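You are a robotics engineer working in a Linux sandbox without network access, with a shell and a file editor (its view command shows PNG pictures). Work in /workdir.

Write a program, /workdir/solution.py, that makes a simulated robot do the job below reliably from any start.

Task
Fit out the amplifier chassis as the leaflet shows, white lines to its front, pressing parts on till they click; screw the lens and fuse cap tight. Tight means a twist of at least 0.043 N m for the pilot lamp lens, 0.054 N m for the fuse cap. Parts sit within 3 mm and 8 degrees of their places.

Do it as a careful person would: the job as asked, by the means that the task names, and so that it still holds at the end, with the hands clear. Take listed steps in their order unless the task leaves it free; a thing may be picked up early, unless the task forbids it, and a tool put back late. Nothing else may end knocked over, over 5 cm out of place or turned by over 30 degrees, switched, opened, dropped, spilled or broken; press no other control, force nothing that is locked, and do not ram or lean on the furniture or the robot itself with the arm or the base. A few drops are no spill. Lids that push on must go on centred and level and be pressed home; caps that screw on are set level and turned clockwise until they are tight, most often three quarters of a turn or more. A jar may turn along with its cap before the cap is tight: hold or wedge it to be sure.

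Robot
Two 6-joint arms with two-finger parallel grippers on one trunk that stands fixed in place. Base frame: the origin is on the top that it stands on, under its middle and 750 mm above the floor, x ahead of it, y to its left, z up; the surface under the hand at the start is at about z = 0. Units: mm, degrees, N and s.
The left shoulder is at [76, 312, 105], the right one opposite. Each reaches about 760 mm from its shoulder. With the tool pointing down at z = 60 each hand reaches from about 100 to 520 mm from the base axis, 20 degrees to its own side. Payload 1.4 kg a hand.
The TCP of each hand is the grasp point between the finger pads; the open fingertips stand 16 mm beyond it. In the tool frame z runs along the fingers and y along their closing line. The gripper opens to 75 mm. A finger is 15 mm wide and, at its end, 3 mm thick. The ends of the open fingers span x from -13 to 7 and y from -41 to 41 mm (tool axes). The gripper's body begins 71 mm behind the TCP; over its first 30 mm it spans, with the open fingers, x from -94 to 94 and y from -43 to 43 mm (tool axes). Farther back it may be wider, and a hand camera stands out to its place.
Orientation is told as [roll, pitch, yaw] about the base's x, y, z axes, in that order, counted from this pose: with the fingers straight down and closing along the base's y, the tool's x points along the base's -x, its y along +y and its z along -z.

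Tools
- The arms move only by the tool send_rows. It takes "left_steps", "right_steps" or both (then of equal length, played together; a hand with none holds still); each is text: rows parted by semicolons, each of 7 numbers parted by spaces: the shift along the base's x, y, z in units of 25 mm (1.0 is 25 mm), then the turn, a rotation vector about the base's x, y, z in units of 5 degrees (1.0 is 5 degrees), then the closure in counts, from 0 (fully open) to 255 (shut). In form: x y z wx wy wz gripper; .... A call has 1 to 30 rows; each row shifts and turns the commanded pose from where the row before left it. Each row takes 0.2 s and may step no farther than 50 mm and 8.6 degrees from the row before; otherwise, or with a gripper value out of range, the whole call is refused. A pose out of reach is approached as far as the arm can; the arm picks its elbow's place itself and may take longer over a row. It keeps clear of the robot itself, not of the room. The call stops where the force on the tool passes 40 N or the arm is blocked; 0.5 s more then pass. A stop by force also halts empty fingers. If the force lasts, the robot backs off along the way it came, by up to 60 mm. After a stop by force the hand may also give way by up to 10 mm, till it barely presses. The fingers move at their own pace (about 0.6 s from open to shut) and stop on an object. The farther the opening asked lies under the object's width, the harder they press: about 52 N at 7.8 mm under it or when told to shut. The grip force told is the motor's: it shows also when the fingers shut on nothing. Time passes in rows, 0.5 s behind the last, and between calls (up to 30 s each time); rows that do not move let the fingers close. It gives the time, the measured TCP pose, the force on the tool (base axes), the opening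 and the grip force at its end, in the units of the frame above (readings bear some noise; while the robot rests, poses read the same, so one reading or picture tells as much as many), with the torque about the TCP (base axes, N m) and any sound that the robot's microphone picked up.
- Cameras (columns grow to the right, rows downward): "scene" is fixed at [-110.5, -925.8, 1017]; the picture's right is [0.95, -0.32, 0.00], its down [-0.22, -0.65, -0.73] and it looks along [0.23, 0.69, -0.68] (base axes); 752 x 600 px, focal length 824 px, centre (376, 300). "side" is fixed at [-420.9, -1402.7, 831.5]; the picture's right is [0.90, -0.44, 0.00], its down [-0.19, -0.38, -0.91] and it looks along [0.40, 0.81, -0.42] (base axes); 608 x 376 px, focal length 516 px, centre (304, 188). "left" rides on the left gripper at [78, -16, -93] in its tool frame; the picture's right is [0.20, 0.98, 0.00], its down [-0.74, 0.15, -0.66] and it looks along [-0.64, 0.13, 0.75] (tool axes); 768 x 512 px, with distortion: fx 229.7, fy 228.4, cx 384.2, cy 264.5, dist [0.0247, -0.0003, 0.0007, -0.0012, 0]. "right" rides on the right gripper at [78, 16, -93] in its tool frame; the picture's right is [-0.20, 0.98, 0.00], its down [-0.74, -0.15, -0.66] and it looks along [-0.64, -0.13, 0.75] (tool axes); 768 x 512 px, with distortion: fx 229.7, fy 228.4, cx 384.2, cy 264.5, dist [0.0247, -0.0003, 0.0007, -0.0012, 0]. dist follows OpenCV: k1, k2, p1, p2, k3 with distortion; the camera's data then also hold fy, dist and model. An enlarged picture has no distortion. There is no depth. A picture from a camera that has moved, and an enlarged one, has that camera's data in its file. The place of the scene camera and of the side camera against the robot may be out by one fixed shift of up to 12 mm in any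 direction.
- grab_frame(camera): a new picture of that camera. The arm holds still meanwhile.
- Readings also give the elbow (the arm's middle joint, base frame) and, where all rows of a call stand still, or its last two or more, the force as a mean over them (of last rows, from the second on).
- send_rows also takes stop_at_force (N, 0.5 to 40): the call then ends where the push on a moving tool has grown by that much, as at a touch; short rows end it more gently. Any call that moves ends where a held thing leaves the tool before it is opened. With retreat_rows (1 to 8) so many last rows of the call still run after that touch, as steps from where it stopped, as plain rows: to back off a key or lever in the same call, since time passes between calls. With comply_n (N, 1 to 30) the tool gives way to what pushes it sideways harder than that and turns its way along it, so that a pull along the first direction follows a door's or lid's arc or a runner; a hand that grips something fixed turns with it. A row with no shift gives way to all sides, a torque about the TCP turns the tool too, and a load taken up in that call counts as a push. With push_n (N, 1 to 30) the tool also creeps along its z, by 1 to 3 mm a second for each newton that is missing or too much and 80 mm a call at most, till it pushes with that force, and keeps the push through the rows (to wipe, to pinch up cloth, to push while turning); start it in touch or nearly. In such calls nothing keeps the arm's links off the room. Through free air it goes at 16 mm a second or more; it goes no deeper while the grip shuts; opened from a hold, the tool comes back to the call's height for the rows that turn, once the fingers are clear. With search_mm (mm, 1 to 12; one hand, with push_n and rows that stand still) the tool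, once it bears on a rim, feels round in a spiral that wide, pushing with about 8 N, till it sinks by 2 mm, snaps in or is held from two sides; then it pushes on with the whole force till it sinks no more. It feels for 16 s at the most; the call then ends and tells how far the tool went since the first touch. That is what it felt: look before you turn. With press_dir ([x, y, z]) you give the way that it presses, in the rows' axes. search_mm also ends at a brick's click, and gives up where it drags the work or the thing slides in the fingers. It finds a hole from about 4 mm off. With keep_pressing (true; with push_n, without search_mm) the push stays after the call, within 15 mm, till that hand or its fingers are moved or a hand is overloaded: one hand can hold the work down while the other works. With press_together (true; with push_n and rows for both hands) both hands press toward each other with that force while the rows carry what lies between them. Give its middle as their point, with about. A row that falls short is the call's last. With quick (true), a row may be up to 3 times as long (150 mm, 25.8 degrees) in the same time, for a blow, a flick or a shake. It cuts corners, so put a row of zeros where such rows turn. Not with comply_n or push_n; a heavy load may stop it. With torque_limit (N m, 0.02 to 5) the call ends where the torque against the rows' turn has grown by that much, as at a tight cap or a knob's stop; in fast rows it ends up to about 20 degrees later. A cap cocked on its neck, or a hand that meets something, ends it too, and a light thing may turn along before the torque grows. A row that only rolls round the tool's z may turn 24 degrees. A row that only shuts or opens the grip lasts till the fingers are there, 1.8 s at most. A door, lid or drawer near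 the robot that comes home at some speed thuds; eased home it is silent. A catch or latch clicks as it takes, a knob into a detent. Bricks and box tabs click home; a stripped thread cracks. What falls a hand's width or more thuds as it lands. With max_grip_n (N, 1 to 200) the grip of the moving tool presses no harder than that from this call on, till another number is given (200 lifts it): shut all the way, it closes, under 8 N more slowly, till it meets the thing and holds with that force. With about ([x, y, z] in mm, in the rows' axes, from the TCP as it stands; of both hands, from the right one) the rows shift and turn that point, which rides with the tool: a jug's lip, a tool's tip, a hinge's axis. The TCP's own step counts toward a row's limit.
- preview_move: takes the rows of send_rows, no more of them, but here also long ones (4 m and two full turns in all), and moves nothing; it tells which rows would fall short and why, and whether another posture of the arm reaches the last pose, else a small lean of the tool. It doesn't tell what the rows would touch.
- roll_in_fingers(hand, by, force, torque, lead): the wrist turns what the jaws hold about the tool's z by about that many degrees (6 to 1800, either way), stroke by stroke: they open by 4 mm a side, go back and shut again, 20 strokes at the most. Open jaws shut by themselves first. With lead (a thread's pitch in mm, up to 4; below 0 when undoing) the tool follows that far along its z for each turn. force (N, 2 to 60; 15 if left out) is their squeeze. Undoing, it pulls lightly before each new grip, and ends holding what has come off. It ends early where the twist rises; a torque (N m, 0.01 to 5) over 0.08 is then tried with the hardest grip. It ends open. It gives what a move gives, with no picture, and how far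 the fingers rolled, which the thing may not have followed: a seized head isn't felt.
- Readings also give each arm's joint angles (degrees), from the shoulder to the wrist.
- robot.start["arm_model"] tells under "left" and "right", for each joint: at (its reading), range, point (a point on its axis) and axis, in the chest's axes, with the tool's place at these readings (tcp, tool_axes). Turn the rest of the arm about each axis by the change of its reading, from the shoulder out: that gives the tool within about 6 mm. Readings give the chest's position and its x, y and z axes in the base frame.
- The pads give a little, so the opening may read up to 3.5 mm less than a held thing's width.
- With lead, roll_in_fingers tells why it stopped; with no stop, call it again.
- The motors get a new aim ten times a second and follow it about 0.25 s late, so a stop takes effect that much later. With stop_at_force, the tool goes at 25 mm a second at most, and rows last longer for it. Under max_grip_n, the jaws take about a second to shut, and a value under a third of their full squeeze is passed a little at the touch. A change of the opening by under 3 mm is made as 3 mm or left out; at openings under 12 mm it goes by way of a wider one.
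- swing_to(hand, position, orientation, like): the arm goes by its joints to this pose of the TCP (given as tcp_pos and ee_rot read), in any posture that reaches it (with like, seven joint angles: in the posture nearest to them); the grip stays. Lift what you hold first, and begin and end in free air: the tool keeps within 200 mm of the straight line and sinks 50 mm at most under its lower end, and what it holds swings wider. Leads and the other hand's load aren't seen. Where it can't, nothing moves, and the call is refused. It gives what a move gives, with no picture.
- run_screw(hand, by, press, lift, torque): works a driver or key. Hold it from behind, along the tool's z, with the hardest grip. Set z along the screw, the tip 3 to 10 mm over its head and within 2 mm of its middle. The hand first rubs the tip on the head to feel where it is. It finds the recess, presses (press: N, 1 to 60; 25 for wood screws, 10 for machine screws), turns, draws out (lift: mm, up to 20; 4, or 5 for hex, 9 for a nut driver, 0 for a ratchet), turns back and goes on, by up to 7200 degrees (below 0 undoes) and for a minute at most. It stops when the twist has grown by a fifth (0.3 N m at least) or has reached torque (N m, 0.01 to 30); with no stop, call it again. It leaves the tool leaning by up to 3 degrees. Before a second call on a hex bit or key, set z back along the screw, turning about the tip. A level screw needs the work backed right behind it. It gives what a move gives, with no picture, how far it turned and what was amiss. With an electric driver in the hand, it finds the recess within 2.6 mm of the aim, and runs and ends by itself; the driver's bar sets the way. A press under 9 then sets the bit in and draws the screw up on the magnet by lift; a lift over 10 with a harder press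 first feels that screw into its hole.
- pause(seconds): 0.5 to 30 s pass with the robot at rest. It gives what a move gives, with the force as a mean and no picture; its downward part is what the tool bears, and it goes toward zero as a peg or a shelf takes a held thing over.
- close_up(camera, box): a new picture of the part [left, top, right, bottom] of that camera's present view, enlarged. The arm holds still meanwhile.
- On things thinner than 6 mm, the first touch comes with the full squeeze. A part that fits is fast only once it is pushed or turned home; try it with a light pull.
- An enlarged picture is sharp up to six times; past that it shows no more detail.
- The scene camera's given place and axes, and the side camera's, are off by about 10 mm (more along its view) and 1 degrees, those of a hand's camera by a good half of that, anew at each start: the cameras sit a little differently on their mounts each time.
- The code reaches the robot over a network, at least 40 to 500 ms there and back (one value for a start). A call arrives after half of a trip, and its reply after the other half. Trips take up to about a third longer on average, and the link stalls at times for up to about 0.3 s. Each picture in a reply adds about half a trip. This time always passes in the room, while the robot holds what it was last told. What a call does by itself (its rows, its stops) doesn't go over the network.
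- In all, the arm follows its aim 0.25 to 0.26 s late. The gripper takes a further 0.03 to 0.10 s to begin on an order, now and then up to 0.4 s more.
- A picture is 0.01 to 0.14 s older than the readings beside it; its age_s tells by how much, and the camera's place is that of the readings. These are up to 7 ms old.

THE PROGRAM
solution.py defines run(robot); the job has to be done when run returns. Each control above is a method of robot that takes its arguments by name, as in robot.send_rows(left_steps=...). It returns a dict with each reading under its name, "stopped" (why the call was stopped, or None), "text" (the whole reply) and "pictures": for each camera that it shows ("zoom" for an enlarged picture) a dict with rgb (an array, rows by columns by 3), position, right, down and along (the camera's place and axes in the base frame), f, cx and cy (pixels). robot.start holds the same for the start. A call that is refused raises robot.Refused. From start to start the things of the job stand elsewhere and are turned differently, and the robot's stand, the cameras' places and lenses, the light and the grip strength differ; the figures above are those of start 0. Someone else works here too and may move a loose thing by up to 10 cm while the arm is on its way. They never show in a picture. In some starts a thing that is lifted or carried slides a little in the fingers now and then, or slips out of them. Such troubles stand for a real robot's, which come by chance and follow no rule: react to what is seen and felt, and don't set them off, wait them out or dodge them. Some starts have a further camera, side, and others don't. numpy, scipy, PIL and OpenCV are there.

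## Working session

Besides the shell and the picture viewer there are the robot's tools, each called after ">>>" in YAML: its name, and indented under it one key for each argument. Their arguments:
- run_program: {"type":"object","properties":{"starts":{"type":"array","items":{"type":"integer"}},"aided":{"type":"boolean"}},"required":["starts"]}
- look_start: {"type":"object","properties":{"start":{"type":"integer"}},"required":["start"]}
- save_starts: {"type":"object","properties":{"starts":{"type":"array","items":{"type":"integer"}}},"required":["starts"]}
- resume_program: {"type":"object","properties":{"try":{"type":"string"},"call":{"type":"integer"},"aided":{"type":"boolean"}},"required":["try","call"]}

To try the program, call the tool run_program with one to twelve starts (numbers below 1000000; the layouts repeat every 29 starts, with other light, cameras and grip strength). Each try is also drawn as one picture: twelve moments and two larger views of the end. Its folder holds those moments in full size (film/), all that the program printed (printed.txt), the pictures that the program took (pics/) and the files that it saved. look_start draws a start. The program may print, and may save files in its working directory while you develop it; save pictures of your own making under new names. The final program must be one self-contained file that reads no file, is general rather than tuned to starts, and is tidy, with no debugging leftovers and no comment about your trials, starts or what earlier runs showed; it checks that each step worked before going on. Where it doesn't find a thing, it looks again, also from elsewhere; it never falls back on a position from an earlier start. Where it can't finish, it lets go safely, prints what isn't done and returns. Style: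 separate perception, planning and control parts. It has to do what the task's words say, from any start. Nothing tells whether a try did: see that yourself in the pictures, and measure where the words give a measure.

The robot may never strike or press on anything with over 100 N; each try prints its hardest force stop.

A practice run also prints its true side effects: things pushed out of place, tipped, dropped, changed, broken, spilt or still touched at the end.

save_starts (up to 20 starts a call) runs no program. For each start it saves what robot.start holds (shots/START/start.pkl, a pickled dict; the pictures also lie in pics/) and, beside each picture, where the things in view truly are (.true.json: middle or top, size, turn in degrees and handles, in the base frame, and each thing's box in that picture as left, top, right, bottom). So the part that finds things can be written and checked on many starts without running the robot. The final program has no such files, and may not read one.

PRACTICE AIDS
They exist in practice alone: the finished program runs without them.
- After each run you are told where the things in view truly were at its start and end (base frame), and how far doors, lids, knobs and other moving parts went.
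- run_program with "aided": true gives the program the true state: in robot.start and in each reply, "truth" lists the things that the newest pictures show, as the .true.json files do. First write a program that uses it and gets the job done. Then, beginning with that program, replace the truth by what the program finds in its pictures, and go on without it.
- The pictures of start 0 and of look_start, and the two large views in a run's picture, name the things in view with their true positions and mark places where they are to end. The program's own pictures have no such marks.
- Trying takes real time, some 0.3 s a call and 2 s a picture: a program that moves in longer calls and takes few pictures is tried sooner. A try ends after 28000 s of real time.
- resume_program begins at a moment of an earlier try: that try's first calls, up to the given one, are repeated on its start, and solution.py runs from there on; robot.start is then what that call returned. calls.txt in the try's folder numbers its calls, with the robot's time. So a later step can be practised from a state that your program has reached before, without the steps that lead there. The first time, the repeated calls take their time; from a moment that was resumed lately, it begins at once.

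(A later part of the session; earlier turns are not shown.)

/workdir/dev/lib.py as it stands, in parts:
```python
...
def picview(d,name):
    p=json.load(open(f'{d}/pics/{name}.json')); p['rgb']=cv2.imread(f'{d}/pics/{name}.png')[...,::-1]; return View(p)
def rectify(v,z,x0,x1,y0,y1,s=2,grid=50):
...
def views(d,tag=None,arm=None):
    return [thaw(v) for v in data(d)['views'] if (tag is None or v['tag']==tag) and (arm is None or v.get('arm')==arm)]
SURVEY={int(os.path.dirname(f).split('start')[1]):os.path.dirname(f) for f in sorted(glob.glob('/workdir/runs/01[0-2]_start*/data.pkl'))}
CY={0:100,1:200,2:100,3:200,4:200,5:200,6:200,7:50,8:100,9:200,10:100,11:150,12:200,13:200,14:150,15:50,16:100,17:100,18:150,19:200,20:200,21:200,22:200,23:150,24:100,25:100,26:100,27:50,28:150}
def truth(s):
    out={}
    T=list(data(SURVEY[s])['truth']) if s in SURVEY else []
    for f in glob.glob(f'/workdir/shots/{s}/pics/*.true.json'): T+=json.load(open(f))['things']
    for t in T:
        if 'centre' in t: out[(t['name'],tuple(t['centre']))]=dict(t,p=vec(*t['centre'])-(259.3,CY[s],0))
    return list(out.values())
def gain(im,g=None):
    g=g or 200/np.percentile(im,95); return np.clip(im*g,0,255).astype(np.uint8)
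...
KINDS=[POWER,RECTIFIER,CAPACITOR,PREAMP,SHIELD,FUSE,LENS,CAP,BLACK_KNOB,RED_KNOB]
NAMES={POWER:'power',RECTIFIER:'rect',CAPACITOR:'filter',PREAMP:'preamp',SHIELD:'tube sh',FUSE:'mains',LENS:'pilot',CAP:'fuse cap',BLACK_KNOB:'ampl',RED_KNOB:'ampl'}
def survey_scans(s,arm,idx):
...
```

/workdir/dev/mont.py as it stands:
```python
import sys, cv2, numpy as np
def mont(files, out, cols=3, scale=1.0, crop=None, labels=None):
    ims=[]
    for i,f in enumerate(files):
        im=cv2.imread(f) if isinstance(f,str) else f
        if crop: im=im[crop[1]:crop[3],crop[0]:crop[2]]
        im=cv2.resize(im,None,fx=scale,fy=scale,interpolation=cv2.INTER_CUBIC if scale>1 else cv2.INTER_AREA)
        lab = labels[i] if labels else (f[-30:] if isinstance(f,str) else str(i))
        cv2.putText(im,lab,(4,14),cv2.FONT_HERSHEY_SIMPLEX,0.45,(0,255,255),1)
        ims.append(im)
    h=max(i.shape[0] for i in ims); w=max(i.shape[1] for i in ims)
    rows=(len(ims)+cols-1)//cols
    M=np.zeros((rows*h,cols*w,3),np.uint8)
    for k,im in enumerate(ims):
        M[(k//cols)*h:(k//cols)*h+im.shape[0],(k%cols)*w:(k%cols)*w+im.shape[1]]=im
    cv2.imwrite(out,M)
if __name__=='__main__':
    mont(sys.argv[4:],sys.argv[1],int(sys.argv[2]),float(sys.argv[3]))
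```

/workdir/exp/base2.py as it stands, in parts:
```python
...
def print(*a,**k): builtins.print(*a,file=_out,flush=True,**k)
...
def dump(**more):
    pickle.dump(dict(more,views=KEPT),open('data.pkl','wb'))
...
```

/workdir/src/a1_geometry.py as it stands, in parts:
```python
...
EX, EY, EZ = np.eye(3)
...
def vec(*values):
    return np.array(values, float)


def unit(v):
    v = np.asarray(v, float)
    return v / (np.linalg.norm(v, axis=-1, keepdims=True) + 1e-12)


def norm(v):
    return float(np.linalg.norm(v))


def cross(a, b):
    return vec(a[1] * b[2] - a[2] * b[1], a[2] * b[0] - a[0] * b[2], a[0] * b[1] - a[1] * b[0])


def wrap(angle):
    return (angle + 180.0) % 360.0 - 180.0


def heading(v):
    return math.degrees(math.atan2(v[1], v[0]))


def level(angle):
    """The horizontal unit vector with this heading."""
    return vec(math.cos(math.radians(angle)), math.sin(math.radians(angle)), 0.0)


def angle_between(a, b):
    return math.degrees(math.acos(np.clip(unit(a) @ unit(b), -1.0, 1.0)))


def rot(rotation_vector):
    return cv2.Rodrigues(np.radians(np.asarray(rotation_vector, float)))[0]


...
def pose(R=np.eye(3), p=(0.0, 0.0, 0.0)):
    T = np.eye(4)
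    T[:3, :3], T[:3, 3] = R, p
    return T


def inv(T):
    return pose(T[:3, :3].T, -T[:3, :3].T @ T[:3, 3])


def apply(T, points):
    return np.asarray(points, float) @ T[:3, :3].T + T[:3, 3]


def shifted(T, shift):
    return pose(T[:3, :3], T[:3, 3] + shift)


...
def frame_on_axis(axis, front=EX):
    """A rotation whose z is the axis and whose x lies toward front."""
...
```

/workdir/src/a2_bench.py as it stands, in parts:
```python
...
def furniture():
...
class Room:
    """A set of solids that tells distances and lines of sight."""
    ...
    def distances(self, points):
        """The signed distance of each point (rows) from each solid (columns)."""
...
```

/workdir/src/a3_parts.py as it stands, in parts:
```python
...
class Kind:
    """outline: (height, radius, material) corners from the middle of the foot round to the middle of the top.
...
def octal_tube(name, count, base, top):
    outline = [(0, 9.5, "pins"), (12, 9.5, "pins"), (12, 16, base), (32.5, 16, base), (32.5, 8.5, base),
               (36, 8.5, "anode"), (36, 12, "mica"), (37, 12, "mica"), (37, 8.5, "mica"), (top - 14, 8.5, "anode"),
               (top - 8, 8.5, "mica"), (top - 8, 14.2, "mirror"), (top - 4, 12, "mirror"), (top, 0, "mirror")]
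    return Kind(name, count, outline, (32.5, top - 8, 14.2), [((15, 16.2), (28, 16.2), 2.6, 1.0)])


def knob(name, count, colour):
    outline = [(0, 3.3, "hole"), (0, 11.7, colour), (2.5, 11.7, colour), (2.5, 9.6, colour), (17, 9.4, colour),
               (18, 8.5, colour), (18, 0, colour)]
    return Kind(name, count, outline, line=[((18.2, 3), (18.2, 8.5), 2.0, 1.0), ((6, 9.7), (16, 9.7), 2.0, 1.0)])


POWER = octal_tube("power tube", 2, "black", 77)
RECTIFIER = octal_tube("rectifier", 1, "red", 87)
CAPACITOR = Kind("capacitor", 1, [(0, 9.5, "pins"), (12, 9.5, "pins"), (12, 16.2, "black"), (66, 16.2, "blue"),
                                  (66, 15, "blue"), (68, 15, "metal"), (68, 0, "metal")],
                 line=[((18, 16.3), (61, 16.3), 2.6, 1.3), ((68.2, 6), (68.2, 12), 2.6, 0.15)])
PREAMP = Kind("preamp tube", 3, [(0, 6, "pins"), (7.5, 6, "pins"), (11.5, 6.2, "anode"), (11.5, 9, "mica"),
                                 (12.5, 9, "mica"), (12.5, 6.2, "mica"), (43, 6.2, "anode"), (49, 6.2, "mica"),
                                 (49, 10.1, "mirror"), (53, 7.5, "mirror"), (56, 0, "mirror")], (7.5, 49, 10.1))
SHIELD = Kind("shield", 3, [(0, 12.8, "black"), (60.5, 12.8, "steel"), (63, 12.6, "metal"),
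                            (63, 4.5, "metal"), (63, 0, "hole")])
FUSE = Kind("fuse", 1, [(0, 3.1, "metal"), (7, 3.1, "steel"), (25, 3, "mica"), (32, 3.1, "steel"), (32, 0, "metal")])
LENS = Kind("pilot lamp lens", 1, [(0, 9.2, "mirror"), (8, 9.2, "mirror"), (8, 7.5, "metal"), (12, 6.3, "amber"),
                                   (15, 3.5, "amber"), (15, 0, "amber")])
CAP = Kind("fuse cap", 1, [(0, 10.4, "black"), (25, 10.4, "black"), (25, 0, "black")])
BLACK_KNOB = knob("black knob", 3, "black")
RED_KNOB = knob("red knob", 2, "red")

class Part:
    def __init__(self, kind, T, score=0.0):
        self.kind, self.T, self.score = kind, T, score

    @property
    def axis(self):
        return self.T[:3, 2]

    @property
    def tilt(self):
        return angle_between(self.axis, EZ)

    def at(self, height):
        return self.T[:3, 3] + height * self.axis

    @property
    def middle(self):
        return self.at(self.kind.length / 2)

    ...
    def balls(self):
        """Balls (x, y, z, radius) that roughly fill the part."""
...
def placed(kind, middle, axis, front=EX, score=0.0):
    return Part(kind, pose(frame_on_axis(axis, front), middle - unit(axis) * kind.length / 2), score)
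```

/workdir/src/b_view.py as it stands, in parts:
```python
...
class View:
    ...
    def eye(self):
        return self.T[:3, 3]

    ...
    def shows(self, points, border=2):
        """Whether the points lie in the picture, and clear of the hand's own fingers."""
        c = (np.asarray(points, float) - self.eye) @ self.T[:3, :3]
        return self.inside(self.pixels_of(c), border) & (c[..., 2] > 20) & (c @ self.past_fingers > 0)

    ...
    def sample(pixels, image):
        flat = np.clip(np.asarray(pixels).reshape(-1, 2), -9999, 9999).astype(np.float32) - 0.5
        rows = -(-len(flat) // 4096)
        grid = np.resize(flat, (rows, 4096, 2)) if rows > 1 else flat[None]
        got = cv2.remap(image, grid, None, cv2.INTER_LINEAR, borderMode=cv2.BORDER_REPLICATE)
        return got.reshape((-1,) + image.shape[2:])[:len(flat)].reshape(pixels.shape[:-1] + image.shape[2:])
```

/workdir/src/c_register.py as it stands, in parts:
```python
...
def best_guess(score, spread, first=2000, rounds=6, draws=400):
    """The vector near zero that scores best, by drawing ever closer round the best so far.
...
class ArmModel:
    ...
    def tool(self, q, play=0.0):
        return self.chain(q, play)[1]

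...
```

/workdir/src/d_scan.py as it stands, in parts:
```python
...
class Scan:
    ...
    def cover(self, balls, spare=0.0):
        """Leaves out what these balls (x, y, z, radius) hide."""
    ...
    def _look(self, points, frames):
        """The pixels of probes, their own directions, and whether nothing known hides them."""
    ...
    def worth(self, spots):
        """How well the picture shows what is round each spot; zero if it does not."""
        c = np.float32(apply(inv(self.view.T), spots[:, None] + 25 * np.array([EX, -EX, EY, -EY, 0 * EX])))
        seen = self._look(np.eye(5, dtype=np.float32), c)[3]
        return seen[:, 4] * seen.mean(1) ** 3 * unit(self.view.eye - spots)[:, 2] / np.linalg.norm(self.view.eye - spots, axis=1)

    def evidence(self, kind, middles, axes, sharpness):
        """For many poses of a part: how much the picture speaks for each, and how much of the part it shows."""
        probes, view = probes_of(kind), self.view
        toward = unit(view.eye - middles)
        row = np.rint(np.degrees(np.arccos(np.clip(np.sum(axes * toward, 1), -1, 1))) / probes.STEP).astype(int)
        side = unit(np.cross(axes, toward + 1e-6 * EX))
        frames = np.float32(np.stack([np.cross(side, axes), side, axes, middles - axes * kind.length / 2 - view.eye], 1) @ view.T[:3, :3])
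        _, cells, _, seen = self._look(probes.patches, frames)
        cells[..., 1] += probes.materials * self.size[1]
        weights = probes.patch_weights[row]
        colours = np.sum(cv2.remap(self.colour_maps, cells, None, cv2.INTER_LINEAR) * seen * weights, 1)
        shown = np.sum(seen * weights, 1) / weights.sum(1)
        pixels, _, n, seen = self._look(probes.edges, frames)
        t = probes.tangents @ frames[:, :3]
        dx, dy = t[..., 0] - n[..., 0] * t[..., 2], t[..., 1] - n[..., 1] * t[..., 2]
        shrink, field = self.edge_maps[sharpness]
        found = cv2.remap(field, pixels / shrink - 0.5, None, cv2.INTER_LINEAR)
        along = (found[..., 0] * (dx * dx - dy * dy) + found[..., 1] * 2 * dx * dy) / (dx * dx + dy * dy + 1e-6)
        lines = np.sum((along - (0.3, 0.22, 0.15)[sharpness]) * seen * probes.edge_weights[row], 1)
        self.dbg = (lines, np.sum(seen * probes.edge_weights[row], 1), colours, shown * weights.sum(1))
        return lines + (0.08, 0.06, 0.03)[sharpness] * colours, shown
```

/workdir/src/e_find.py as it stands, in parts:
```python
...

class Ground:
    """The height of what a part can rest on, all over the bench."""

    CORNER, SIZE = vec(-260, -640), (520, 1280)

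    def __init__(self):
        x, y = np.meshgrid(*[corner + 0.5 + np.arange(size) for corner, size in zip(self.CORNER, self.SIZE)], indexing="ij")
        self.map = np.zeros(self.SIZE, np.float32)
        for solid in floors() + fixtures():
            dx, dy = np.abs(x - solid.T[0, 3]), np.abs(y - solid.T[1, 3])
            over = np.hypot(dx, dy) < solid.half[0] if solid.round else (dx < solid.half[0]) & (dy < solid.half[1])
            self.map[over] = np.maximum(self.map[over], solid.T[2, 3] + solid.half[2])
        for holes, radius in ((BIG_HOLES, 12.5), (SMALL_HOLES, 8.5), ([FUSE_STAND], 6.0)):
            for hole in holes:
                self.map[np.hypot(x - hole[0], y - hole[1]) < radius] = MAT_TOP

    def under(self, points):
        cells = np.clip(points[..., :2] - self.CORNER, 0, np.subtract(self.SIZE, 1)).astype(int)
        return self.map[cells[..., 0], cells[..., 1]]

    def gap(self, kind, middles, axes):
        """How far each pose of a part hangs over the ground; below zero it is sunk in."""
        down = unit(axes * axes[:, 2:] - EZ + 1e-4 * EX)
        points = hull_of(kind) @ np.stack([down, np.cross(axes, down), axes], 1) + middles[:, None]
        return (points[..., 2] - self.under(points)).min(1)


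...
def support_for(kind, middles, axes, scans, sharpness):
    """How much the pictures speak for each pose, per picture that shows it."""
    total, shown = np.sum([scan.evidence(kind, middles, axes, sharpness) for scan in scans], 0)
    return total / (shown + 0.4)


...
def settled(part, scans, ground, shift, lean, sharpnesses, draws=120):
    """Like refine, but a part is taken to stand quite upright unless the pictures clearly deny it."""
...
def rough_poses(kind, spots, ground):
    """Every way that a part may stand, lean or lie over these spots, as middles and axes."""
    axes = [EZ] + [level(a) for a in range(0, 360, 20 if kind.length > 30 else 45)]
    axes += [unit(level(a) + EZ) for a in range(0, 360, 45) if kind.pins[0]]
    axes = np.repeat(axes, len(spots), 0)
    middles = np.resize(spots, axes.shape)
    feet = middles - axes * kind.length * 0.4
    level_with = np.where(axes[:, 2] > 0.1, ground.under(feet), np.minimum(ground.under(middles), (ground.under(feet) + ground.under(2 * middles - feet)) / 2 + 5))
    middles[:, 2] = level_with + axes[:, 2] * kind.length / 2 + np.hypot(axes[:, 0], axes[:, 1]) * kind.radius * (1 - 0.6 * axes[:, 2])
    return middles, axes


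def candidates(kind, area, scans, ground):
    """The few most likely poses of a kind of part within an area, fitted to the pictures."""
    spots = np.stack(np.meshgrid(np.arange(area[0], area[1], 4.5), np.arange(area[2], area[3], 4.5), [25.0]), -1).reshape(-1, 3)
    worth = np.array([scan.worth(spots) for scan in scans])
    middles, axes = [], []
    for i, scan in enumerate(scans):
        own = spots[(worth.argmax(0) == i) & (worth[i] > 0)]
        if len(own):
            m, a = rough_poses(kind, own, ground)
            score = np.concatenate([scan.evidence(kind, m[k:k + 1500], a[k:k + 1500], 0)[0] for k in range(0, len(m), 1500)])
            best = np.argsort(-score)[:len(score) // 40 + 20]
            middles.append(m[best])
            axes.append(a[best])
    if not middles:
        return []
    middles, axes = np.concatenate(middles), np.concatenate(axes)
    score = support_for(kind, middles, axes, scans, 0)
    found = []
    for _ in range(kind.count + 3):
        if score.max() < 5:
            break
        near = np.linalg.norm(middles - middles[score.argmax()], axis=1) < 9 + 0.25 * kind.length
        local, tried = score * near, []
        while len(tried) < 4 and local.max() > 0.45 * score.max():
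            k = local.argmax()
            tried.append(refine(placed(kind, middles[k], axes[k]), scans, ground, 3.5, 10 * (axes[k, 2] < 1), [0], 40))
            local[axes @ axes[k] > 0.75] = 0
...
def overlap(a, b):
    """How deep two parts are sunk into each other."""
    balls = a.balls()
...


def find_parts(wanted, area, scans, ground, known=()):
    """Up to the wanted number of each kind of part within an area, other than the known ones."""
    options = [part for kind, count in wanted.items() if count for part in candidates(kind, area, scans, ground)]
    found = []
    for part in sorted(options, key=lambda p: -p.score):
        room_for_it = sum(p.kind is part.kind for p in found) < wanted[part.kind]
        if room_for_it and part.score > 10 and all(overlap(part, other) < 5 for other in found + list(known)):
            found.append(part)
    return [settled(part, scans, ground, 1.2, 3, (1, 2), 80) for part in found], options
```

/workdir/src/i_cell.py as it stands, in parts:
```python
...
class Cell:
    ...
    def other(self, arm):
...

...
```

View /workdir/v/m1.png

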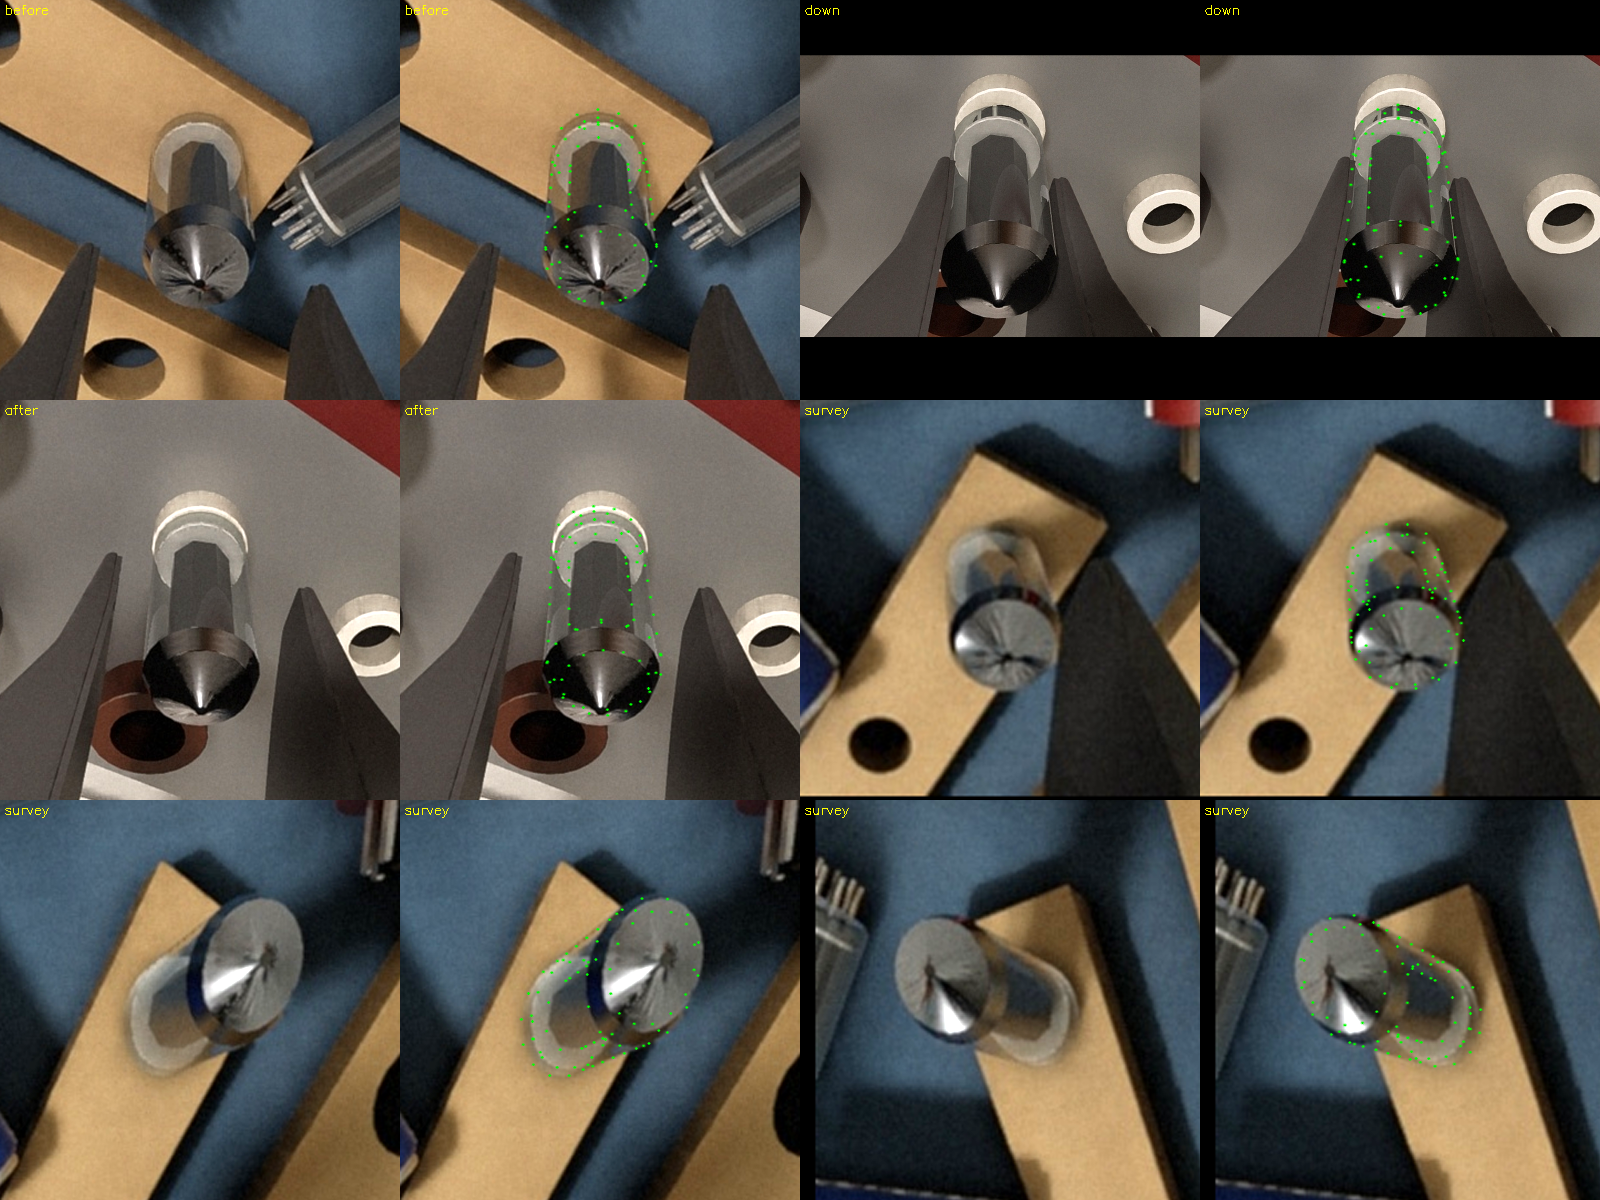

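```bash
cd /workdir; mkdir -p bak; cp -r src bak/src_0; cat > dev/t30.py <<'E'
exec(open('/workdir/dev/lib.py').read())
res=pickle.load(open('dev/found.pkl','rb')); ground=Ground(); arm=sys.argv[1]
def octal(base,top):
    def f(p):
        o=[(0,p['pr'],"pins"),(p['b0'],p['pr'],"pins"),(p['b0'],p['br'],base),(p['b1'],p['br'],base),(p['b1'],p['ar'],base),(p['m'],p['ar'],"anode"),(p['m'],p['mr'],"mica"),(p['m']+1,p['mr'],"mica"),(p['m']+1,p['ar'],"mica"),(top-p['a1'],p['ar'],"anode"),(top-p['t0'],p['ar'],"mica"),(top-p['t0'],p['r0'],"mirror"),(top-p['t1'],p['r1'],"mirror"),(top,0,"mirror")]
        return Kind('x',1,o,(p['b1'],top-p['t0'],p['r0']))
    return f
OP=dict(pr=9.5,b0=12,br=16,b1=32.5,ar=8.5,m=36,mr=12,a1=14,t0=8,r0=14.2,t1=4,r1=12)
def pre(p): return Kind('x',1,[(0,p['pr'],"pins"),(p['g0'],p['pr'],"pins"),(p['m'],p['ar'],"anode"),(p['m'],p['mr'],"mica"),(p['m']+1,p['mr'],"mica"),(p['m']+1,p['ar'],"mica"),(p['a1'],p['ar'],"anode"),(p['t0'],p['ar'],"mica"),(p['t0'],p['r0'],"mirror"),(p['t1'],p['r1'],"mirror"),(56,0,"mirror")],(p['g0'],p['t0'],p['r0']))
def kn(c): return lambda p: Kind('x',1,[(0,3.3,"hole"),(0,p['sr'],c),(p['sh'],p['sr'],c),(p['sh'],p['r0'],c),(p['h1'],p['r1'],c),(p['L'],p['r2'],c),(p['L'],0,c)])
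KP=dict(sr=11.7,sh=2.5,r0=9.6,h1=17,r1=9.4,r2=8.5,L=18)
M={'left':{'power tube':(octal('black',77),OP),'rectifier':(octal('red',87),OP),'preamp tube':(pre,dict(pr=6,g0=7.5,m=11.5,ar=6.2,mr=9,a1=43,t0=48.5,r0=10.1,t1=53,r1=8.5)),
 'capacitor':(lambda p:Kind('x',1,[(0,p['pr'],"pins"),(p['b0'],p['pr'],"pins"),(p['b0'],p['r'],"black"),(p['h'],p['r'],"blue"),(p['h'],p['r2'],"blue"),(p['L'],p['r2'],"metal"),(p['L'],0,"metal")]),dict(pr=9.5,b0=12,r=16.2,h=66,r2=15,L=68))},
 'right':{'black knob':(kn('black'),KP),'red knob':(kn('red'),KP),
 'shield':(lambda p:Kind('x',1,[(0,p['r'],"black"),(p['h'],p['r'],"steel"),(p['L'],p['r2'],"metal"),(p['L'],p['r3'],"metal"),(p['L'],0,"hole")]),dict(r=12.8,h=60.5,r2=12.6,r3=4.5,L=63)),
 'pilot lamp lens':(lambda p:Kind('x',1,[(0,p['r'],"mirror"),(p['h'],p['r'],"mirror"),(p['h'],p['r2'],"metal"),(p['h3'],p['r3'],"amber"),(15,p['r4'],"amber"),(15,0,"amber")]),dict(r=9.2,h=8,r2=7.5,h3=12,r3=6.3,r4=3.5)),
 'fuse cap':(lambda p:Kind('x',1,[(0,p['r'],"black"),(p['L'],p['r'],"black"),(p['L'],0,"black")]),dict(r=10.4,L=25))}}[arm]
S={}
for s in (1,2,11,12,7,22):
    sc=survey_scans(s,arm,[4,5,7,10] if arm=='left' else [4,5,6,7,8])
    S[s]=sc
for n,(f,p) in M.items():
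    p=dict(p); k0=next(k for k in KINDS if k.name==n); parts=[(s,Part(k0,T)) for s in S for m,T,sc in res.get((s,arm),[]) if m==n and sc>45]
    for it in range(3):
        k=f(p); parts=[(s,settled(Part(k,q.T),S[s],ground,0.8,2,(2,),50)) for s,q in parts]
        def total(p):
            k=f(p); t=0
            for s in S:
                Q=[Part(k,q.T) for s2,q in parts if s2==s]
                if Q: t+=support_for(k,np.array([q.middle for q in Q]),np.array([q.axis for q in Q]),S[s],2).sum()
            probes_of.cache_clear(); return t/len(parts)
        for key in p:
            p[key]=round(max((p[key]+d for d in ((0,-0.4,0.4,-1,1) if it<2 else (0,-0.2,0.2))),key=lambda v:total({**p,key:v})),2)
        print(n,len(parts),round(total(p),1),p,flush=True)
E
(python dev/t22.py 1,2,11,12,7,22 > /dev/null; python dev/t30.py left > v/a.txt & python dev/t30.py right > v/b.txt; wait); cat v/a.txt v/b.txt
```

```text
power tube 12 158.0 {'pr': 9.5, 'b0': 13, 'br': 16, 'b1': 32.5, 'ar': 7.5, 'm': 35, 'mr': 13, 'a1': 13, 't0': 8, 'r0': 14.2, 't1': 4, 'r1': 12}
power tube 12 162.6 {'pr': 9.5, 'b0': 13, 'br': 16, 'b1': 32.5, 'ar': 7.5, 'm': 36, 'mr': 13, 'a1': 12.6, 't0': 8, 'r0': 14.2, 't1': 4, 'r1': 12}
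power tube 12 163.9 {'pr': 9.5, 'b0': 13, 'br': 16, 'b1': 32.5, 'ar': 7.5, 'm': 36.2, 'mr': 13, 'a1': 12.8, 't0': 7.8, 'r0': 14.2, 't1': 4, 'r1': 12}
rectifier 6 204.3 {'pr': 9.5, 'b0': 12, 'br': 16, 'b1': 32.5, 'ar': 8.5, 'm': 36.4, 'mr': 13, 'a1': 13.6, 't0': 8.4, 'r0': 14.2, 't1': 4, 'r1': 12}
rectifier 6 207.0 {'pr': 9.5, 'b0': 12, 'br': 16, 'b1': 32.5, 'ar': 8.5, 'm': 36.4, 'mr': 13, 'a1': 13.6, 't0': 8.4, 'r0': 14.2, 't1': 4, 'r1': 12}
rectifier 6 207.9 {'pr': 9.5, 'b0': 11.8, 'br': 16, 'b1': 32.5, 'ar': 8.5, 'm': 36.6, 'mr': 13.2, 'a1': 13.6, 't0': 8.4, 'r0': 14.2, 't1': 4, 'r1': 12}
preamp tube 18 108.7 {'pr': 6, 'g0': 7.5, 'm': 11.5, 'ar': 6.2, 'mr': 9.4, 'a1': 43, 't0': 48.5, 'r0': 10.1, 't1': 53, 'r1': 8.5}
preamp tube 18 109.1 {'pr': 6, 'g0': 7.5, 'm': 11.5, 'ar': 6.2, 'mr': 9.4, 'a1': 43, 't0': 48.5, 'r0': 10.1, 't1': 53, 'r1': 8.5}
preamp tube 18 112.0 {'pr': 6, 'g0': 7.7, 'm': 11.5, 'ar': 6.2, 'mr': 9.4, 'a1': 43.2, 't0': 48.5, 'r0': 10.3, 't1': 52.8, 'r1': 8.7}
capacitor 6 175.6 {'pr': 9.1, 'b0': 12.4, 'r': 16.2, 'h': 66, 'r2': 14.6, 'L': 68}
capacitor 6 179.1 {'pr': 9.1, 'b0': 12.4, 'r': 16.2, 'h': 66, 'r2': 14.6, 'L': 68}
capacitor 6 179.5 {'pr': 9.1, 'b0': 12.6, 'r': 16.2, 'h': 66, 'r2': 14.6, 'L': 68}
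black knob 18 106.9 {'sr': 11.7, 'sh': 2.1, 'r0': 9.2, 'h1': 16.6, 'r1': 9.4, 'r2': 8.5, 'L': 19}
black knob 18 107.7 {'sr': 11.7, 'sh': 2.1, 'r0': 9.2, 'h1': 16.6, 'r1': 9.4, 'r2': 8.5, 'L': 19}
black knob 18 110.1 {'sr': 11.9, 'sh': 2.1, 'r0': 9.4, 'h1': 16.6, 'r1': 9.4, 'r2': 8.5, 'L': 19}
red knob 12 104.8 {'sr': 11.7, 'sh': 2.9, 'r0': 9.6, 'h1': 16.6, 'r1': 9.4, 'r2': 8.5, 'L': 18.4}
red knob 12 106.0 {'sr': 11.7, 'sh': 2.9, 'r0': 9.6, 'h1': 16.6, 'r1': 9.4, 'r2': 8.5, 'L': 18.4}
red knob 12 106.4 {'sr': 11.7, 'sh': 2.9, 'r0': 9.4, 'h1': 16.4, 'r1': 9.4, 'r2': 8.5, 'L': 18.2}
shield 18 127.9 {'r': 13.2, 'h': 61.5, 'r2': 13.0, 'r3': 4.5, 'L': 63}
shield 18 136.4 {'r': 13.2, 'h': 61.5, 'r2': 13.0, 'r3': 4.5, 'L': 63}
shield 18 136.8 {'r': 13.2, 'h': 61.5, 'r2': 13.0, 'r3': 4.5, 'L': 63}
pilot lamp lens 6 80.4 {'r': 9.6, 'h': 8, 'r2': 7.5, 'h3': 12.4, 'r3': 6.3, 'r4': 3.9}
pilot lamp lens 6 82.9 {'r': 9.6, 'h': 8, 'r2': 7.5, 'h3': 12.0, 'r3': 6.3, 'r4': 4.3}
pilot lamp lens 6 84.6 {'r': 9.8, 'h': 8, 'r2': 7.7, 'h3': 12.2, 'r3': 6.5, 'r4': 4.1}
fuse cap 6 54.8 {'r': 10.4, 'L': 25}
fuse cap 6 54.8 {'r': 10.4, 'L': 25}
fuse cap 6 56.6 {'r': 10.4, 'L': 24.8}
```

```bash
cd /workdir; python - <<'E'
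import json,glob
S={}
for f in glob.glob('shots/[0-2]/pics/*.true.json'):
    for t in json.load(open(f))['things']:
        if t.get('tilt',9)<1: S.setdefault(t['name'],set()).add(tuple(t['size']))
print(S)
p='/workdir/src/a3_parts.py'; s=open(p).read()
s=s.replace('(36, 12, "mica"), (37, 12, "mica")','(36, 13.1, "mica"), (37, 13.1, "mica")').replace('(top - 14, 8.5','(top - 13.4, 8.5')
s=s.replace('''(11.5, 9, "mica"),
                                 (12.5, 9, "mica"), (12.5, 6.2, "mica"), (43, 6.2, "anode"), (49, 6.2, "mica"),
                                 (49, 10.1, "mirror"), (53, 7.5, "mirror"), (56, 0, "mirror")], (7.5, 49, 10.1))''','''(11.5, 9.4, "mica"),
                                 (12.5, 9.4, "mica"), (12.5, 6.2, "mica"), (43, 6.2, "anode"), (48.5, 6.2, "mica"),
                                 (48.5, 10.2, "mirror"), (53, 8.7, "mirror"), (56, 0, "mirror")], (7.5, 48.5, 10.2))''')
s=s.replace('(66, 15, "blue"), (68, 15, "metal")','(66, 14.6, "blue"), (68, 14.6, "metal")')
s=s.replace('''(2.5, 9.6, colour), (17, 9.4, colour),
               (18, 8.5, colour), (18, 0, colour)]''','''(2.5, 9.4, colour), (16.6, 9.4, colour),
               (18.6, 8.5, colour), (18.6, 0, colour)]''').replace('((18.2, 3), (18.2, 8.5), 2.0, 1.0), ((6, 9.7), (16, 9.7)','((18.8, 3), (18.8, 8.5), 2.0, 1.0), ((6, 9.6), (16, 9.6)')
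s=s.replace('[(0, 12.8, "black"), (60.5, 12.8, "steel"), (63, 12.6, "metal"),','[(0, 13.1, "black"), (61.5, 13.1, "steel"), (63, 12.9, "metal"),')
s=s.replace('[(0, 9.2, "mirror"), (8, 9.2, "mirror"), (8, 7.5, "metal"), (12, 6.3, "amber"),\n                                   (15, 3.5, "amber")','[(0, 9.6, "mirror"), (8, 9.6, "mirror"), (8, 7.6, "metal"), (12.2, 6.4, "amber"),\n                                   (15, 4, "amber")')
a=s.index('class Part:'); b=s.index('    @property\n    def axis')
s=s[:a]+'''class Part:
    """A part at a pose. line_seen: its x truly points to its white line, rather than to where that is likely."""

    def __init__(self, kind, T, score=0.0):
        self.kind, self.T, self.score = kind, T, score
        self.line_seen, self.fitted = False, False

'''+s[b:]
open(p,'w').write(s)

p='/workdir/src/d_scan.py'; s=open(p).read()
a=s.index('        lines = np.sum((along'); 
s=s[:a]+'''        lengths = seen * probes.edge_weights[row]
        lines = np.sum((along - (0.3, 0.22, 0.15)[sharpness]) * lengths, 1)
        return lines + (0.08, 0.06, 0.03)[sharpness] * colours, shown, lengths.sum(1)

    def whiteness(self, points):
        """The logarithm of the weakest colour at points, and whether they are in sight."""
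        local = np.float32(apply(inv(self.view.T), points.reshape(len(points), -1, 3)))
        pixels, _, _, seen = self._look(local, np.eye(3, dtype=np.float32))
        white = np.log(self.view.sample(pixels, self.view.rgb).min(-1) + 10.0)
        return white.reshape(points.shape[:-1]), seen.reshape(points.shape[:-1])
'''
s=s.replace('"""For many poses of a part: how much the picture speaks for each, and how much of the part it shows."""','"""For many poses of a part: how much the picture speaks for each, and the share of its surface\n        and the length of its edges that are in sight."""')
s=s.replace('''        c = np.float32(apply(inv(self.view.T), spots[:, None] + 25 * np.array([EX, -EX, EY, -EY, 0 * EX])))
        seen = self._look(np.eye(5, dtype=np.float32), c)[3]
''','''        seen = self.whiteness(spots[:, None] + 25 * np.array([EX, -EX, EY, -EY, 0 * EX]))[1]
''')
open(p,'w').write(s)

p='/workdir/src/e_find.py'; s=open(p).read()
s=s.replace('''    total, shown = np.sum([scan.evidence(kind, middles, axes, sharpness) for scan in scans], 0)
    return total / (shown + 0.4)
''','''    total, shown, _ = np.sum([scan.evidence(kind, middles, axes, sharpness) for scan in scans], 0)
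    return total / (shown + 0.4)


def likeness(part, scans):
    """How much the pictures speak for a part, per millimetre of its edges; over CONVINCING it is there."""
    total, _, length = np.sum([scan.evidence(part.kind, part.middle[None], part.axis[None], 1) for scan in scans], 0)
    return float(total[0] / (length[0] + 25))
''')
s=s.replace('''class Ground:''','''CONVINCING = 0.31


class Ground:''',1)
s=s.replace('''        for holes, radius in (''','''        self.furniture = Room(furniture())
        for holes, radius in (''')
s=s.replace('''    axes = [EZ] + [level(a) for a in range(0, 360, 20 if kind.length > 30 else 45)]
    axes += [unit(level(a) + EZ) for a in range(0, 360, 45) if kind.pins[0]]
''','''    axes = [EZ] + [level(a) for a in range(0, 360, 20 if kind.length > 30 else 45)]
    axes += [unit(level(a) + EZ) for a in range(0, 360, 45)] if kind.pins[0] else [-EZ]
''').replace('level_with + axes[:, 2] * kind.length / 2','level_with + np.abs(axes[:, 2]) * kind.length / 2')
s=s.replace('''def candidates(kind, area, scans, ground):
    """The few most likely poses of a kind of part within an area, fitted to the pictures."""
    spots = np.stack(np.meshgrid(np.arange(area[0], area[1], 4.5), np.arange(area[2], area[3], 4.5), [25.0]), -1).reshape(-1, 3)
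    worth = np.array([scan.worth(spots) for scan in scans])
''','''def candidates(kind, count, area, scans, ground):
    """The most likely poses of a kind of part at so many places within an area, fitted to the pictures."""
    spots = np.stack(np.meshgrid(np.arange(area[0], area[1], 4.5), np.arange(area[2], area[3], 4.5), [10.0]), -1).reshape(-1, 3)
    spots[:, 2] += ground.under(spots)
    spots = spots[ground.furniture.distances(spots).min(1) > 0]
    worth = np.array([scan.worth(spots) for scan in scans]) if len(spots) else np.zeros((len(scans), 0))
''').replace('for _ in range(kind.count + 3):','for _ in range(count):')
a=s.index('def find_parts(')
s=s[:a]+'''def find_parts(wanted, area, scans, ground, known=()):
    """Up to the wanted number of each kind of part within an area, other than the known ones.

    The most convincing is taken first, and what it hides no longer speaks for any other."""
    options = [part for kind, count in wanted.items() if count for part in candidates(kind, count + 3, area, scans, ground)]
    found = []
    while True:
        options = [part for part in options if sum(other.kind is part.kind for other in found) < wanted[part.kind]
                   and ground.furniture.distances(part.middle[None]).min() > 0.4 * part.kind.radius
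                   and all(overlap(part, other) < 5 for other in found[-1:] or known)]
        merits = [likeness(part, scans) for part in options]
        merits = [part.score * min(merit, 0.8) * (merit > CONVINCING) for part, merit in zip(options, merits)]
        if max(merits, default=0) < 8:
            return found
        part = settled(options[np.argmax(merits)], scans, ground, 1.2, 3, (1, 2), 80)
        find_line(part, scans)
        found.append(part)
        for scan in scans:
            scan.cover(part.balls())


def find_again(part, scan, ground):
    """Brings a resting part's pose up to date from a close picture; False if it is not there."""
    kind, (x, y, _) = part.kind, part.middle
    options = [settled(part, [scan], ground, 2.5, 4, (0, 1), 80)]
    if likeness(options[0], [scan]) < 0.6:
        options += candidates(kind, 1, (x - 27, x + 28, y - 27, y + 28), [scan], ground)
    best = max(options, key=lambda option: option.score)
    if not kind.pins[0]:
        reverse = settled(placed(kind, best.middle, -best.axis), [scan], ground, 1.2, 2, (1,), 50)
        best = reverse if reverse.score > best.score + 4 else best
    if likeness(best, [scan]) < CONVINCING:
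        return False
    best = settled(best, [scan], ground, 0.8, 2, (2,), 80)
    part.line_seen &= norm(best.middle - part.middle) < 4
    part.T = pose(frame_on_axis(best.axis, part.T[:3, 0]), best.T[:3, 3])
    find_line(part, [scan])
    return True


def find_in_hand(part, tool, scan):
    """Brings a held part's pose up to date from a picture; gives whether it has clearly slid."""
    kind, R = part.kind, tool[:3, :3]
    to_middle = (part.middle - apply(tool, 6 * EZ)) @ part.axis
    pivot, leans = part.middle - to_middle * part.axis, np.array([cross(R[:, 1], part.axis), R[:, 1]])

    def fit(spread, sharpnesses, start):
        def poses(changes):
            axes = unit(part.axis + np.radians(changes[:, 3:]) @ leans)
            return pivot + changes[:, :3] @ R.T + to_middle * axes, axes

        def score(changes):
            return scan.evidence(kind, *poses(changes), sharpness)[0] - 2 * np.sum((changes / spread) ** 2, 1)

        for step, sharpness in enumerate(sharpnesses):
            start = start + best_guess(lambda c: score(start + c), np.diag(spread) * 0.4 ** step, 300, 4, 100)[0]
        (middle,), (axis,) = poses(start[None])
        return placed(kind, middle, axis, part.T[:3, 0], float(score(start[None])[0]))

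    kept = fit(vec(1.2, 0.4, 0.9, 1.6, 0.6), (1, 2), np.zeros(5))
    moved = fit(vec(5, 0.4, 7, 9, 0.6), (0, 1, 2), np.zeros(5))
    slid = moved.score > kept.score + 0.25 * max(kept.score, 40)
    part.T = (moved if slid else kept).T
    find_line(part, [scan])
    return slid


def line_evidence(part, scan, angles, shifts):
    """For the white line at each angle round a part (rows) and shifted aside (columns):
    how strongly it shows there, and how well that place is seen."""
    R = part.T[:3, :3]
    out = np.array([R @ level(a) for a in angles])[:, None, None, None]
    aside = np.cross(part.axis, out)
    total = weight = 0.0
    for (h0, r0), (h1, r1), width, contrast in part.kind.line:
        heights, radii = (np.linspace(a, b, 7)[:, None, None] for a, b in ((h0, h1), (r0, r1)))
        across = width * vec(-1.15, -0.33, 0.33, 1.15)[:, None] + shifts[:, None, None, None] * (h0 == h1)
        on_side = float(h0 != h1)
        points = part.T[:3, 3] + heights * part.axis + (radii - on_side * across ** 2 / (2 * r1)) * out + across * aside
        normals = unit(out + across / r1 * aside) if on_side else part.axis
        white, seen = scan.whiteness(points)
        facing = np.sum(unit(scan.view.eye - points) * normals, -1)
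        sight = (seen * np.clip((facing - 0.12) * 4, 0, 1)).min(-1) * min(1.0, contrast) ** 0.5
        ridge = np.clip((white[..., 1:3].mean(-1) - white[..., ::3].max(-1)) / contrast, -0.3, 2.0)
        total, weight = total + np.mean(ridge * sight, -1), weight + sight.mean(-1)
    return total, weight


def find_line(part, scans):
    """Turns a part's x to its white line if the pictures show it, else to the side that they show least."""
    if not part.kind.line:
        return
    angles, shifts = np.arange(0, 360, 1.5), np.linspace(-0.8, 0.8, 9)
    total, weight = np.sum([line_evidence(part, scan, angles, shifts) for scan in scans], 0)
    strength = ndimage.gaussian_filter1d(total / (weight + 0.15), 1.5, axis=0, mode="wrap") - 0.12 * shifts ** 2
    sight = weight[:, 4]
    if strength.max() > 0.5:
        part.T, part.line_seen = part.T @ pose(rot(EZ * angles[strength.max(1).argmax()])), True
    elif sight[0] > 0.5 or not part.line_seen:
        likely = ndimage.gaussian_filter1d(np.exp(-6 * sight) * (2 + np.cos(np.radians(angles))), 20, mode="wrap")
        part.T, part.line_seen = part.T @ pose(rot(EZ * angles[likely.argmax()])), False
'''
open(p,'w').write(s)
E
cat > dev/t22.py <<'E'
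exec(open('/workdir/dev/lib.py').read())
ground=Ground(); res={}
for s in [int(a) for a in sys.argv[1].split(',')] if sys.argv[1]!='-' else sorted(SURVEY):
    T=truth(s)
    for arm,idx,area,kinds in(('left',[4,5,6,7,8,9,10,11],(-125,190,205,550),[POWER,RECTIFIER,CAPACITOR,PREAMP]),('right',[3,4,5,6,7,8],(-135,125,-520,-95),[SHIELD,LENS,CAP,BLACK_KNOB,RED_KNOB])):
        t0=time.time(); scans=survey_scans(s,arm,idx); t1=time.time()
        found=find_parts({k:k.count for k in kinds},area,scans,ground); res[s,arm]=[(p.kind.name,p.T,p.score,p.line_seen) for p in found]; out=[]
        for p in found:
            t=min((t for t in T if t['name'].startswith(NAMES[p.kind])),key=lambda t:norm(t['p']-p.middle),default=None); d=norm(t['p']-p.middle) if t else 999
            bad=d>3.5 or abs(t['tilt']-p.tilt)>7; l=''
            if p.kind.line: l='[?]' if not p.line_seen else f"[{wrap(heading(p.T[:3,0])-t['yaw']+90):.0f}]" if p.tilt<10 and not bad else f"[L{angle_between(p.T[:3,0],EZ):.0f}]"
            out.append(f"{p.kind.name[:3]}{p.score:.0f}{l}"+(f"!{p.middle.round().tolist()}t{p.tilt:.0f}/d{d:.0f}t{t['tilt'] if t else ''}" if bad else ''))
        print(s,arm[0],f'{time.time()-t0:.0f}s',len(found),' '.join(out),flush=True)
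pickle.dump(res,open(f'dev/found{sys.argv[2]}.pkl','wb'))
E
(python dev/t22.py 0,1,2,3,4,5,6 a > v/a.txt 2>&1 & python dev/t22.py 7,9,10,11,12,18,22,23 b > v/b.txt 2>&1; wait); cat v/a.txt v/b.txt
```

```text
{'mains fuse': {(6.0, 6.0, 32.0)}, 'power tube': {(32.0, 32.0, 77.0)}, 'filter capacitor': {(32.0, 32.0, 68.0)}, 'tube shield': {(26.0, 25.0, 63.0)}, 'fuse cap': {(21.0, 21.0, 25.0)}, 'pilot lamp lens': {(19.0, 18.0, 15.0)}, 'amplifier knob': {(24.0, 23.0, 18.0)}, 'preamp tube': {(20.0, 20.0, 56.0)}, 'rectifier tube': {(32.0, 32.0, 87.0)}}
0 l 21s 7 rec220[L93] cap212[?] pre129 pow147[L53] pre113 pow154[L40] pre105
0 r 11s 10 shi186 bla138[0] red105[-0] pil94 shi103 bla120[-1] shi101 bla113[1] fus66 red60[?]![-51.0, -483.0, 11.0]t98/d90t0
1 l 19s 7 rec257[1] pow202[-0] cap182[?] pow171[0] pre119 pre115 pre75
1 r 9s 10 shi200 shi192 shi176 bla136[-1] bla121[L90]![-39.0, -430.0, 18.0]t0/d53t0 red137[-0] bla122[1] pil111 red103[L90]![-92.0, -292.0, 19.0]t0/d59t0 fus60
2 l 19s 7 rec253[?] pow209[-1] cap184[-1] pow207[1] pre136 pre133 pre114
2 r 9s 10 shi192 shi169 red118[-2] bla130[L90]![32.0, -408.0, 18.0]t0/d67t0 red117[L90]![-82.0, -452.0, 18.0]t0/d148t0 bla123[-1] bla117[-3] pil95 shi104 fus65
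3 l 18s 7 rec231[?] cap192[L67] pow170[0] pow159[?] pre118 pre104 pre96
3 r 10s 10 shi185 red115[L90]![-45.0, -412.0, 19.0]t0/d92t0 red144[1] bla124[L90]![17.0, -391.0, 19.0]t0/d48t0 bla105[1] bla119[-0] shi114 shi94 pil90 fus53
4 l 19s 7 pow202[?] cap200[1] pow172[0] pre117 rec144[L20] pre111 pre83
4 r 9s 10 shi182 shi191 red127[1] bla113[-3] red122[L90]![-101.0, -359.0, 20.0]t0/d91t0 bla131[2] bla117[1] shi113 pil76 fus48
5 l 21s 7 pow203[?] cap169[?] pow190[?] rec162[L11] pre123 pre107 pre91
5 r 9s 8 shi179 shi167 red128[4] bla124[-1] bla118[0] bla114[-1] shi100 pil76![67.0, -229.0, 18.0]t8/d1t0
6 l 18s 7 rec241[?] cap225[?] pow180[-1] pow184[?] pre101 pre102 pre91
6 r 9s 10 shi200 shi169 bla136[-0] red145[3] shi135 bla133[L90]![-27.0, -389.0, 19.0]t0/d70t0 red133[L90]![-42.0, -289.0, 19.0]t0/d63t0 bla130[0] pil79 fus48
7 l 21s 7 cap245[?] pow228[L34] rec186[-0] pow178[0] pre123 pre116 pre101
7 r 10s 10 shi173 red127[2] bla137[L90]![7.0, -434.0, 20.0]t0/d92t0 bla124[3] bla113[2] red106[L90]![-44.0, -394.0, 19.0]t0/d79t0 fus70 shi95 pil87 shi96
9 l 19s 7 cap257[?] rec192[?] pow195[?] pow182[?] pre119 pre118 pre76
9 r 9s 10 shi134 bla120[0] red128[1] bla129[-2] bla99[1] red95[L90]![-83.0, -362.0, 18.0]t0/d59t0 pil98 shi98 shi79 fus61
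10 l 16s 7 rec244[?] cap222[?] pre122 pre104 pow133[?] pow128[?] pre99
10 r 9s 9 shi173 red125[2] red133[-2] bla126[0] shi114 bla127[-1] bla125[-0] shi108 pil96
11 l 18s 7 rec212[L72] cap160[1] pow164[1] pow145[0] pre116 pre106 pre105
11 r 9s 10 red120[3] red117[1] bla127[2] shi115 bla118[-0] bla116[4] shi118 pil91 shi92 fus60
12 l 18s 7 cap193[1] pow195[0] rec174[1] pow191[1] pre125 pre111 pre108
12 r 10s 10 shi119 red123[-1] shi111 red119[1] bla120[-1] bla124[0] pil95 bla116[2] shi100 fus70
18 l 23s 7 pow231[?] cap192[1] rec184[0] pow198[0] pre122 pre114 pre91
18 r 8s 10 red137[L90]![-83.0, -381.0, 19.0]t0/d47t0 bla130[-1] bla126[1] bla122[0] shi121 red117[-0] shi109 pil92 fus69 shi62![108.0, -457.0, 16.0]t84/d3t100
22 l 19s 7 rec231[?] cap215[1] pow170[0] pre113 pow134[L56] pre107 pre90
22 r 9s 10 shi195 red131[-1] shi126 bla121[-1] shi112 red105[L90]![-106.0, -398.0, 19.0]t0/d91t0 bla117[-2] bla118[0] pil83 fus53
23 l 17s 5 rec225[L88] pow216[?] cap204[1] pre117 pre120
23 r 9s 10 shi180 bla137[0] red127[L90]![-71.0, -289.0, 19.0]t0/d88t0 bla131[-1] bla125[-3] red114[2] shi114 fus82 pil98 shi77
```

```bash
cd /workdir; cat > dev/t31.py <<'E'
exec(open('/workdir/dev/lib.py').read())
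ims=[];labs=[]
for s in (5,10,16):
    v=picview(f'shots/{s}','000_scene'); v.T=shifted(v.T,-vec(259,CY[s],0))
    ims.append(gain(rectify(v,15,-230,200,-620,0,1.25,100))); labs.append(str(s))
for s in (5,10):
    V=views(SURVEY[s],'whole','right'); ims.append(gain(rectify(V[4],15,-230,200,-620,0,1.25,100))); labs.append(f'{s} hand')
V=views(SURVEY[5],'whole','right'); ims.append(gain(rectify(V[6],15,-230,200,-620,0,1.25,100))); labs.append(f'5 hand')
mont(ims,'v/m1.png',2,1,labels=labs)
E
python dev/t31.py
```

```text
(no output)
```

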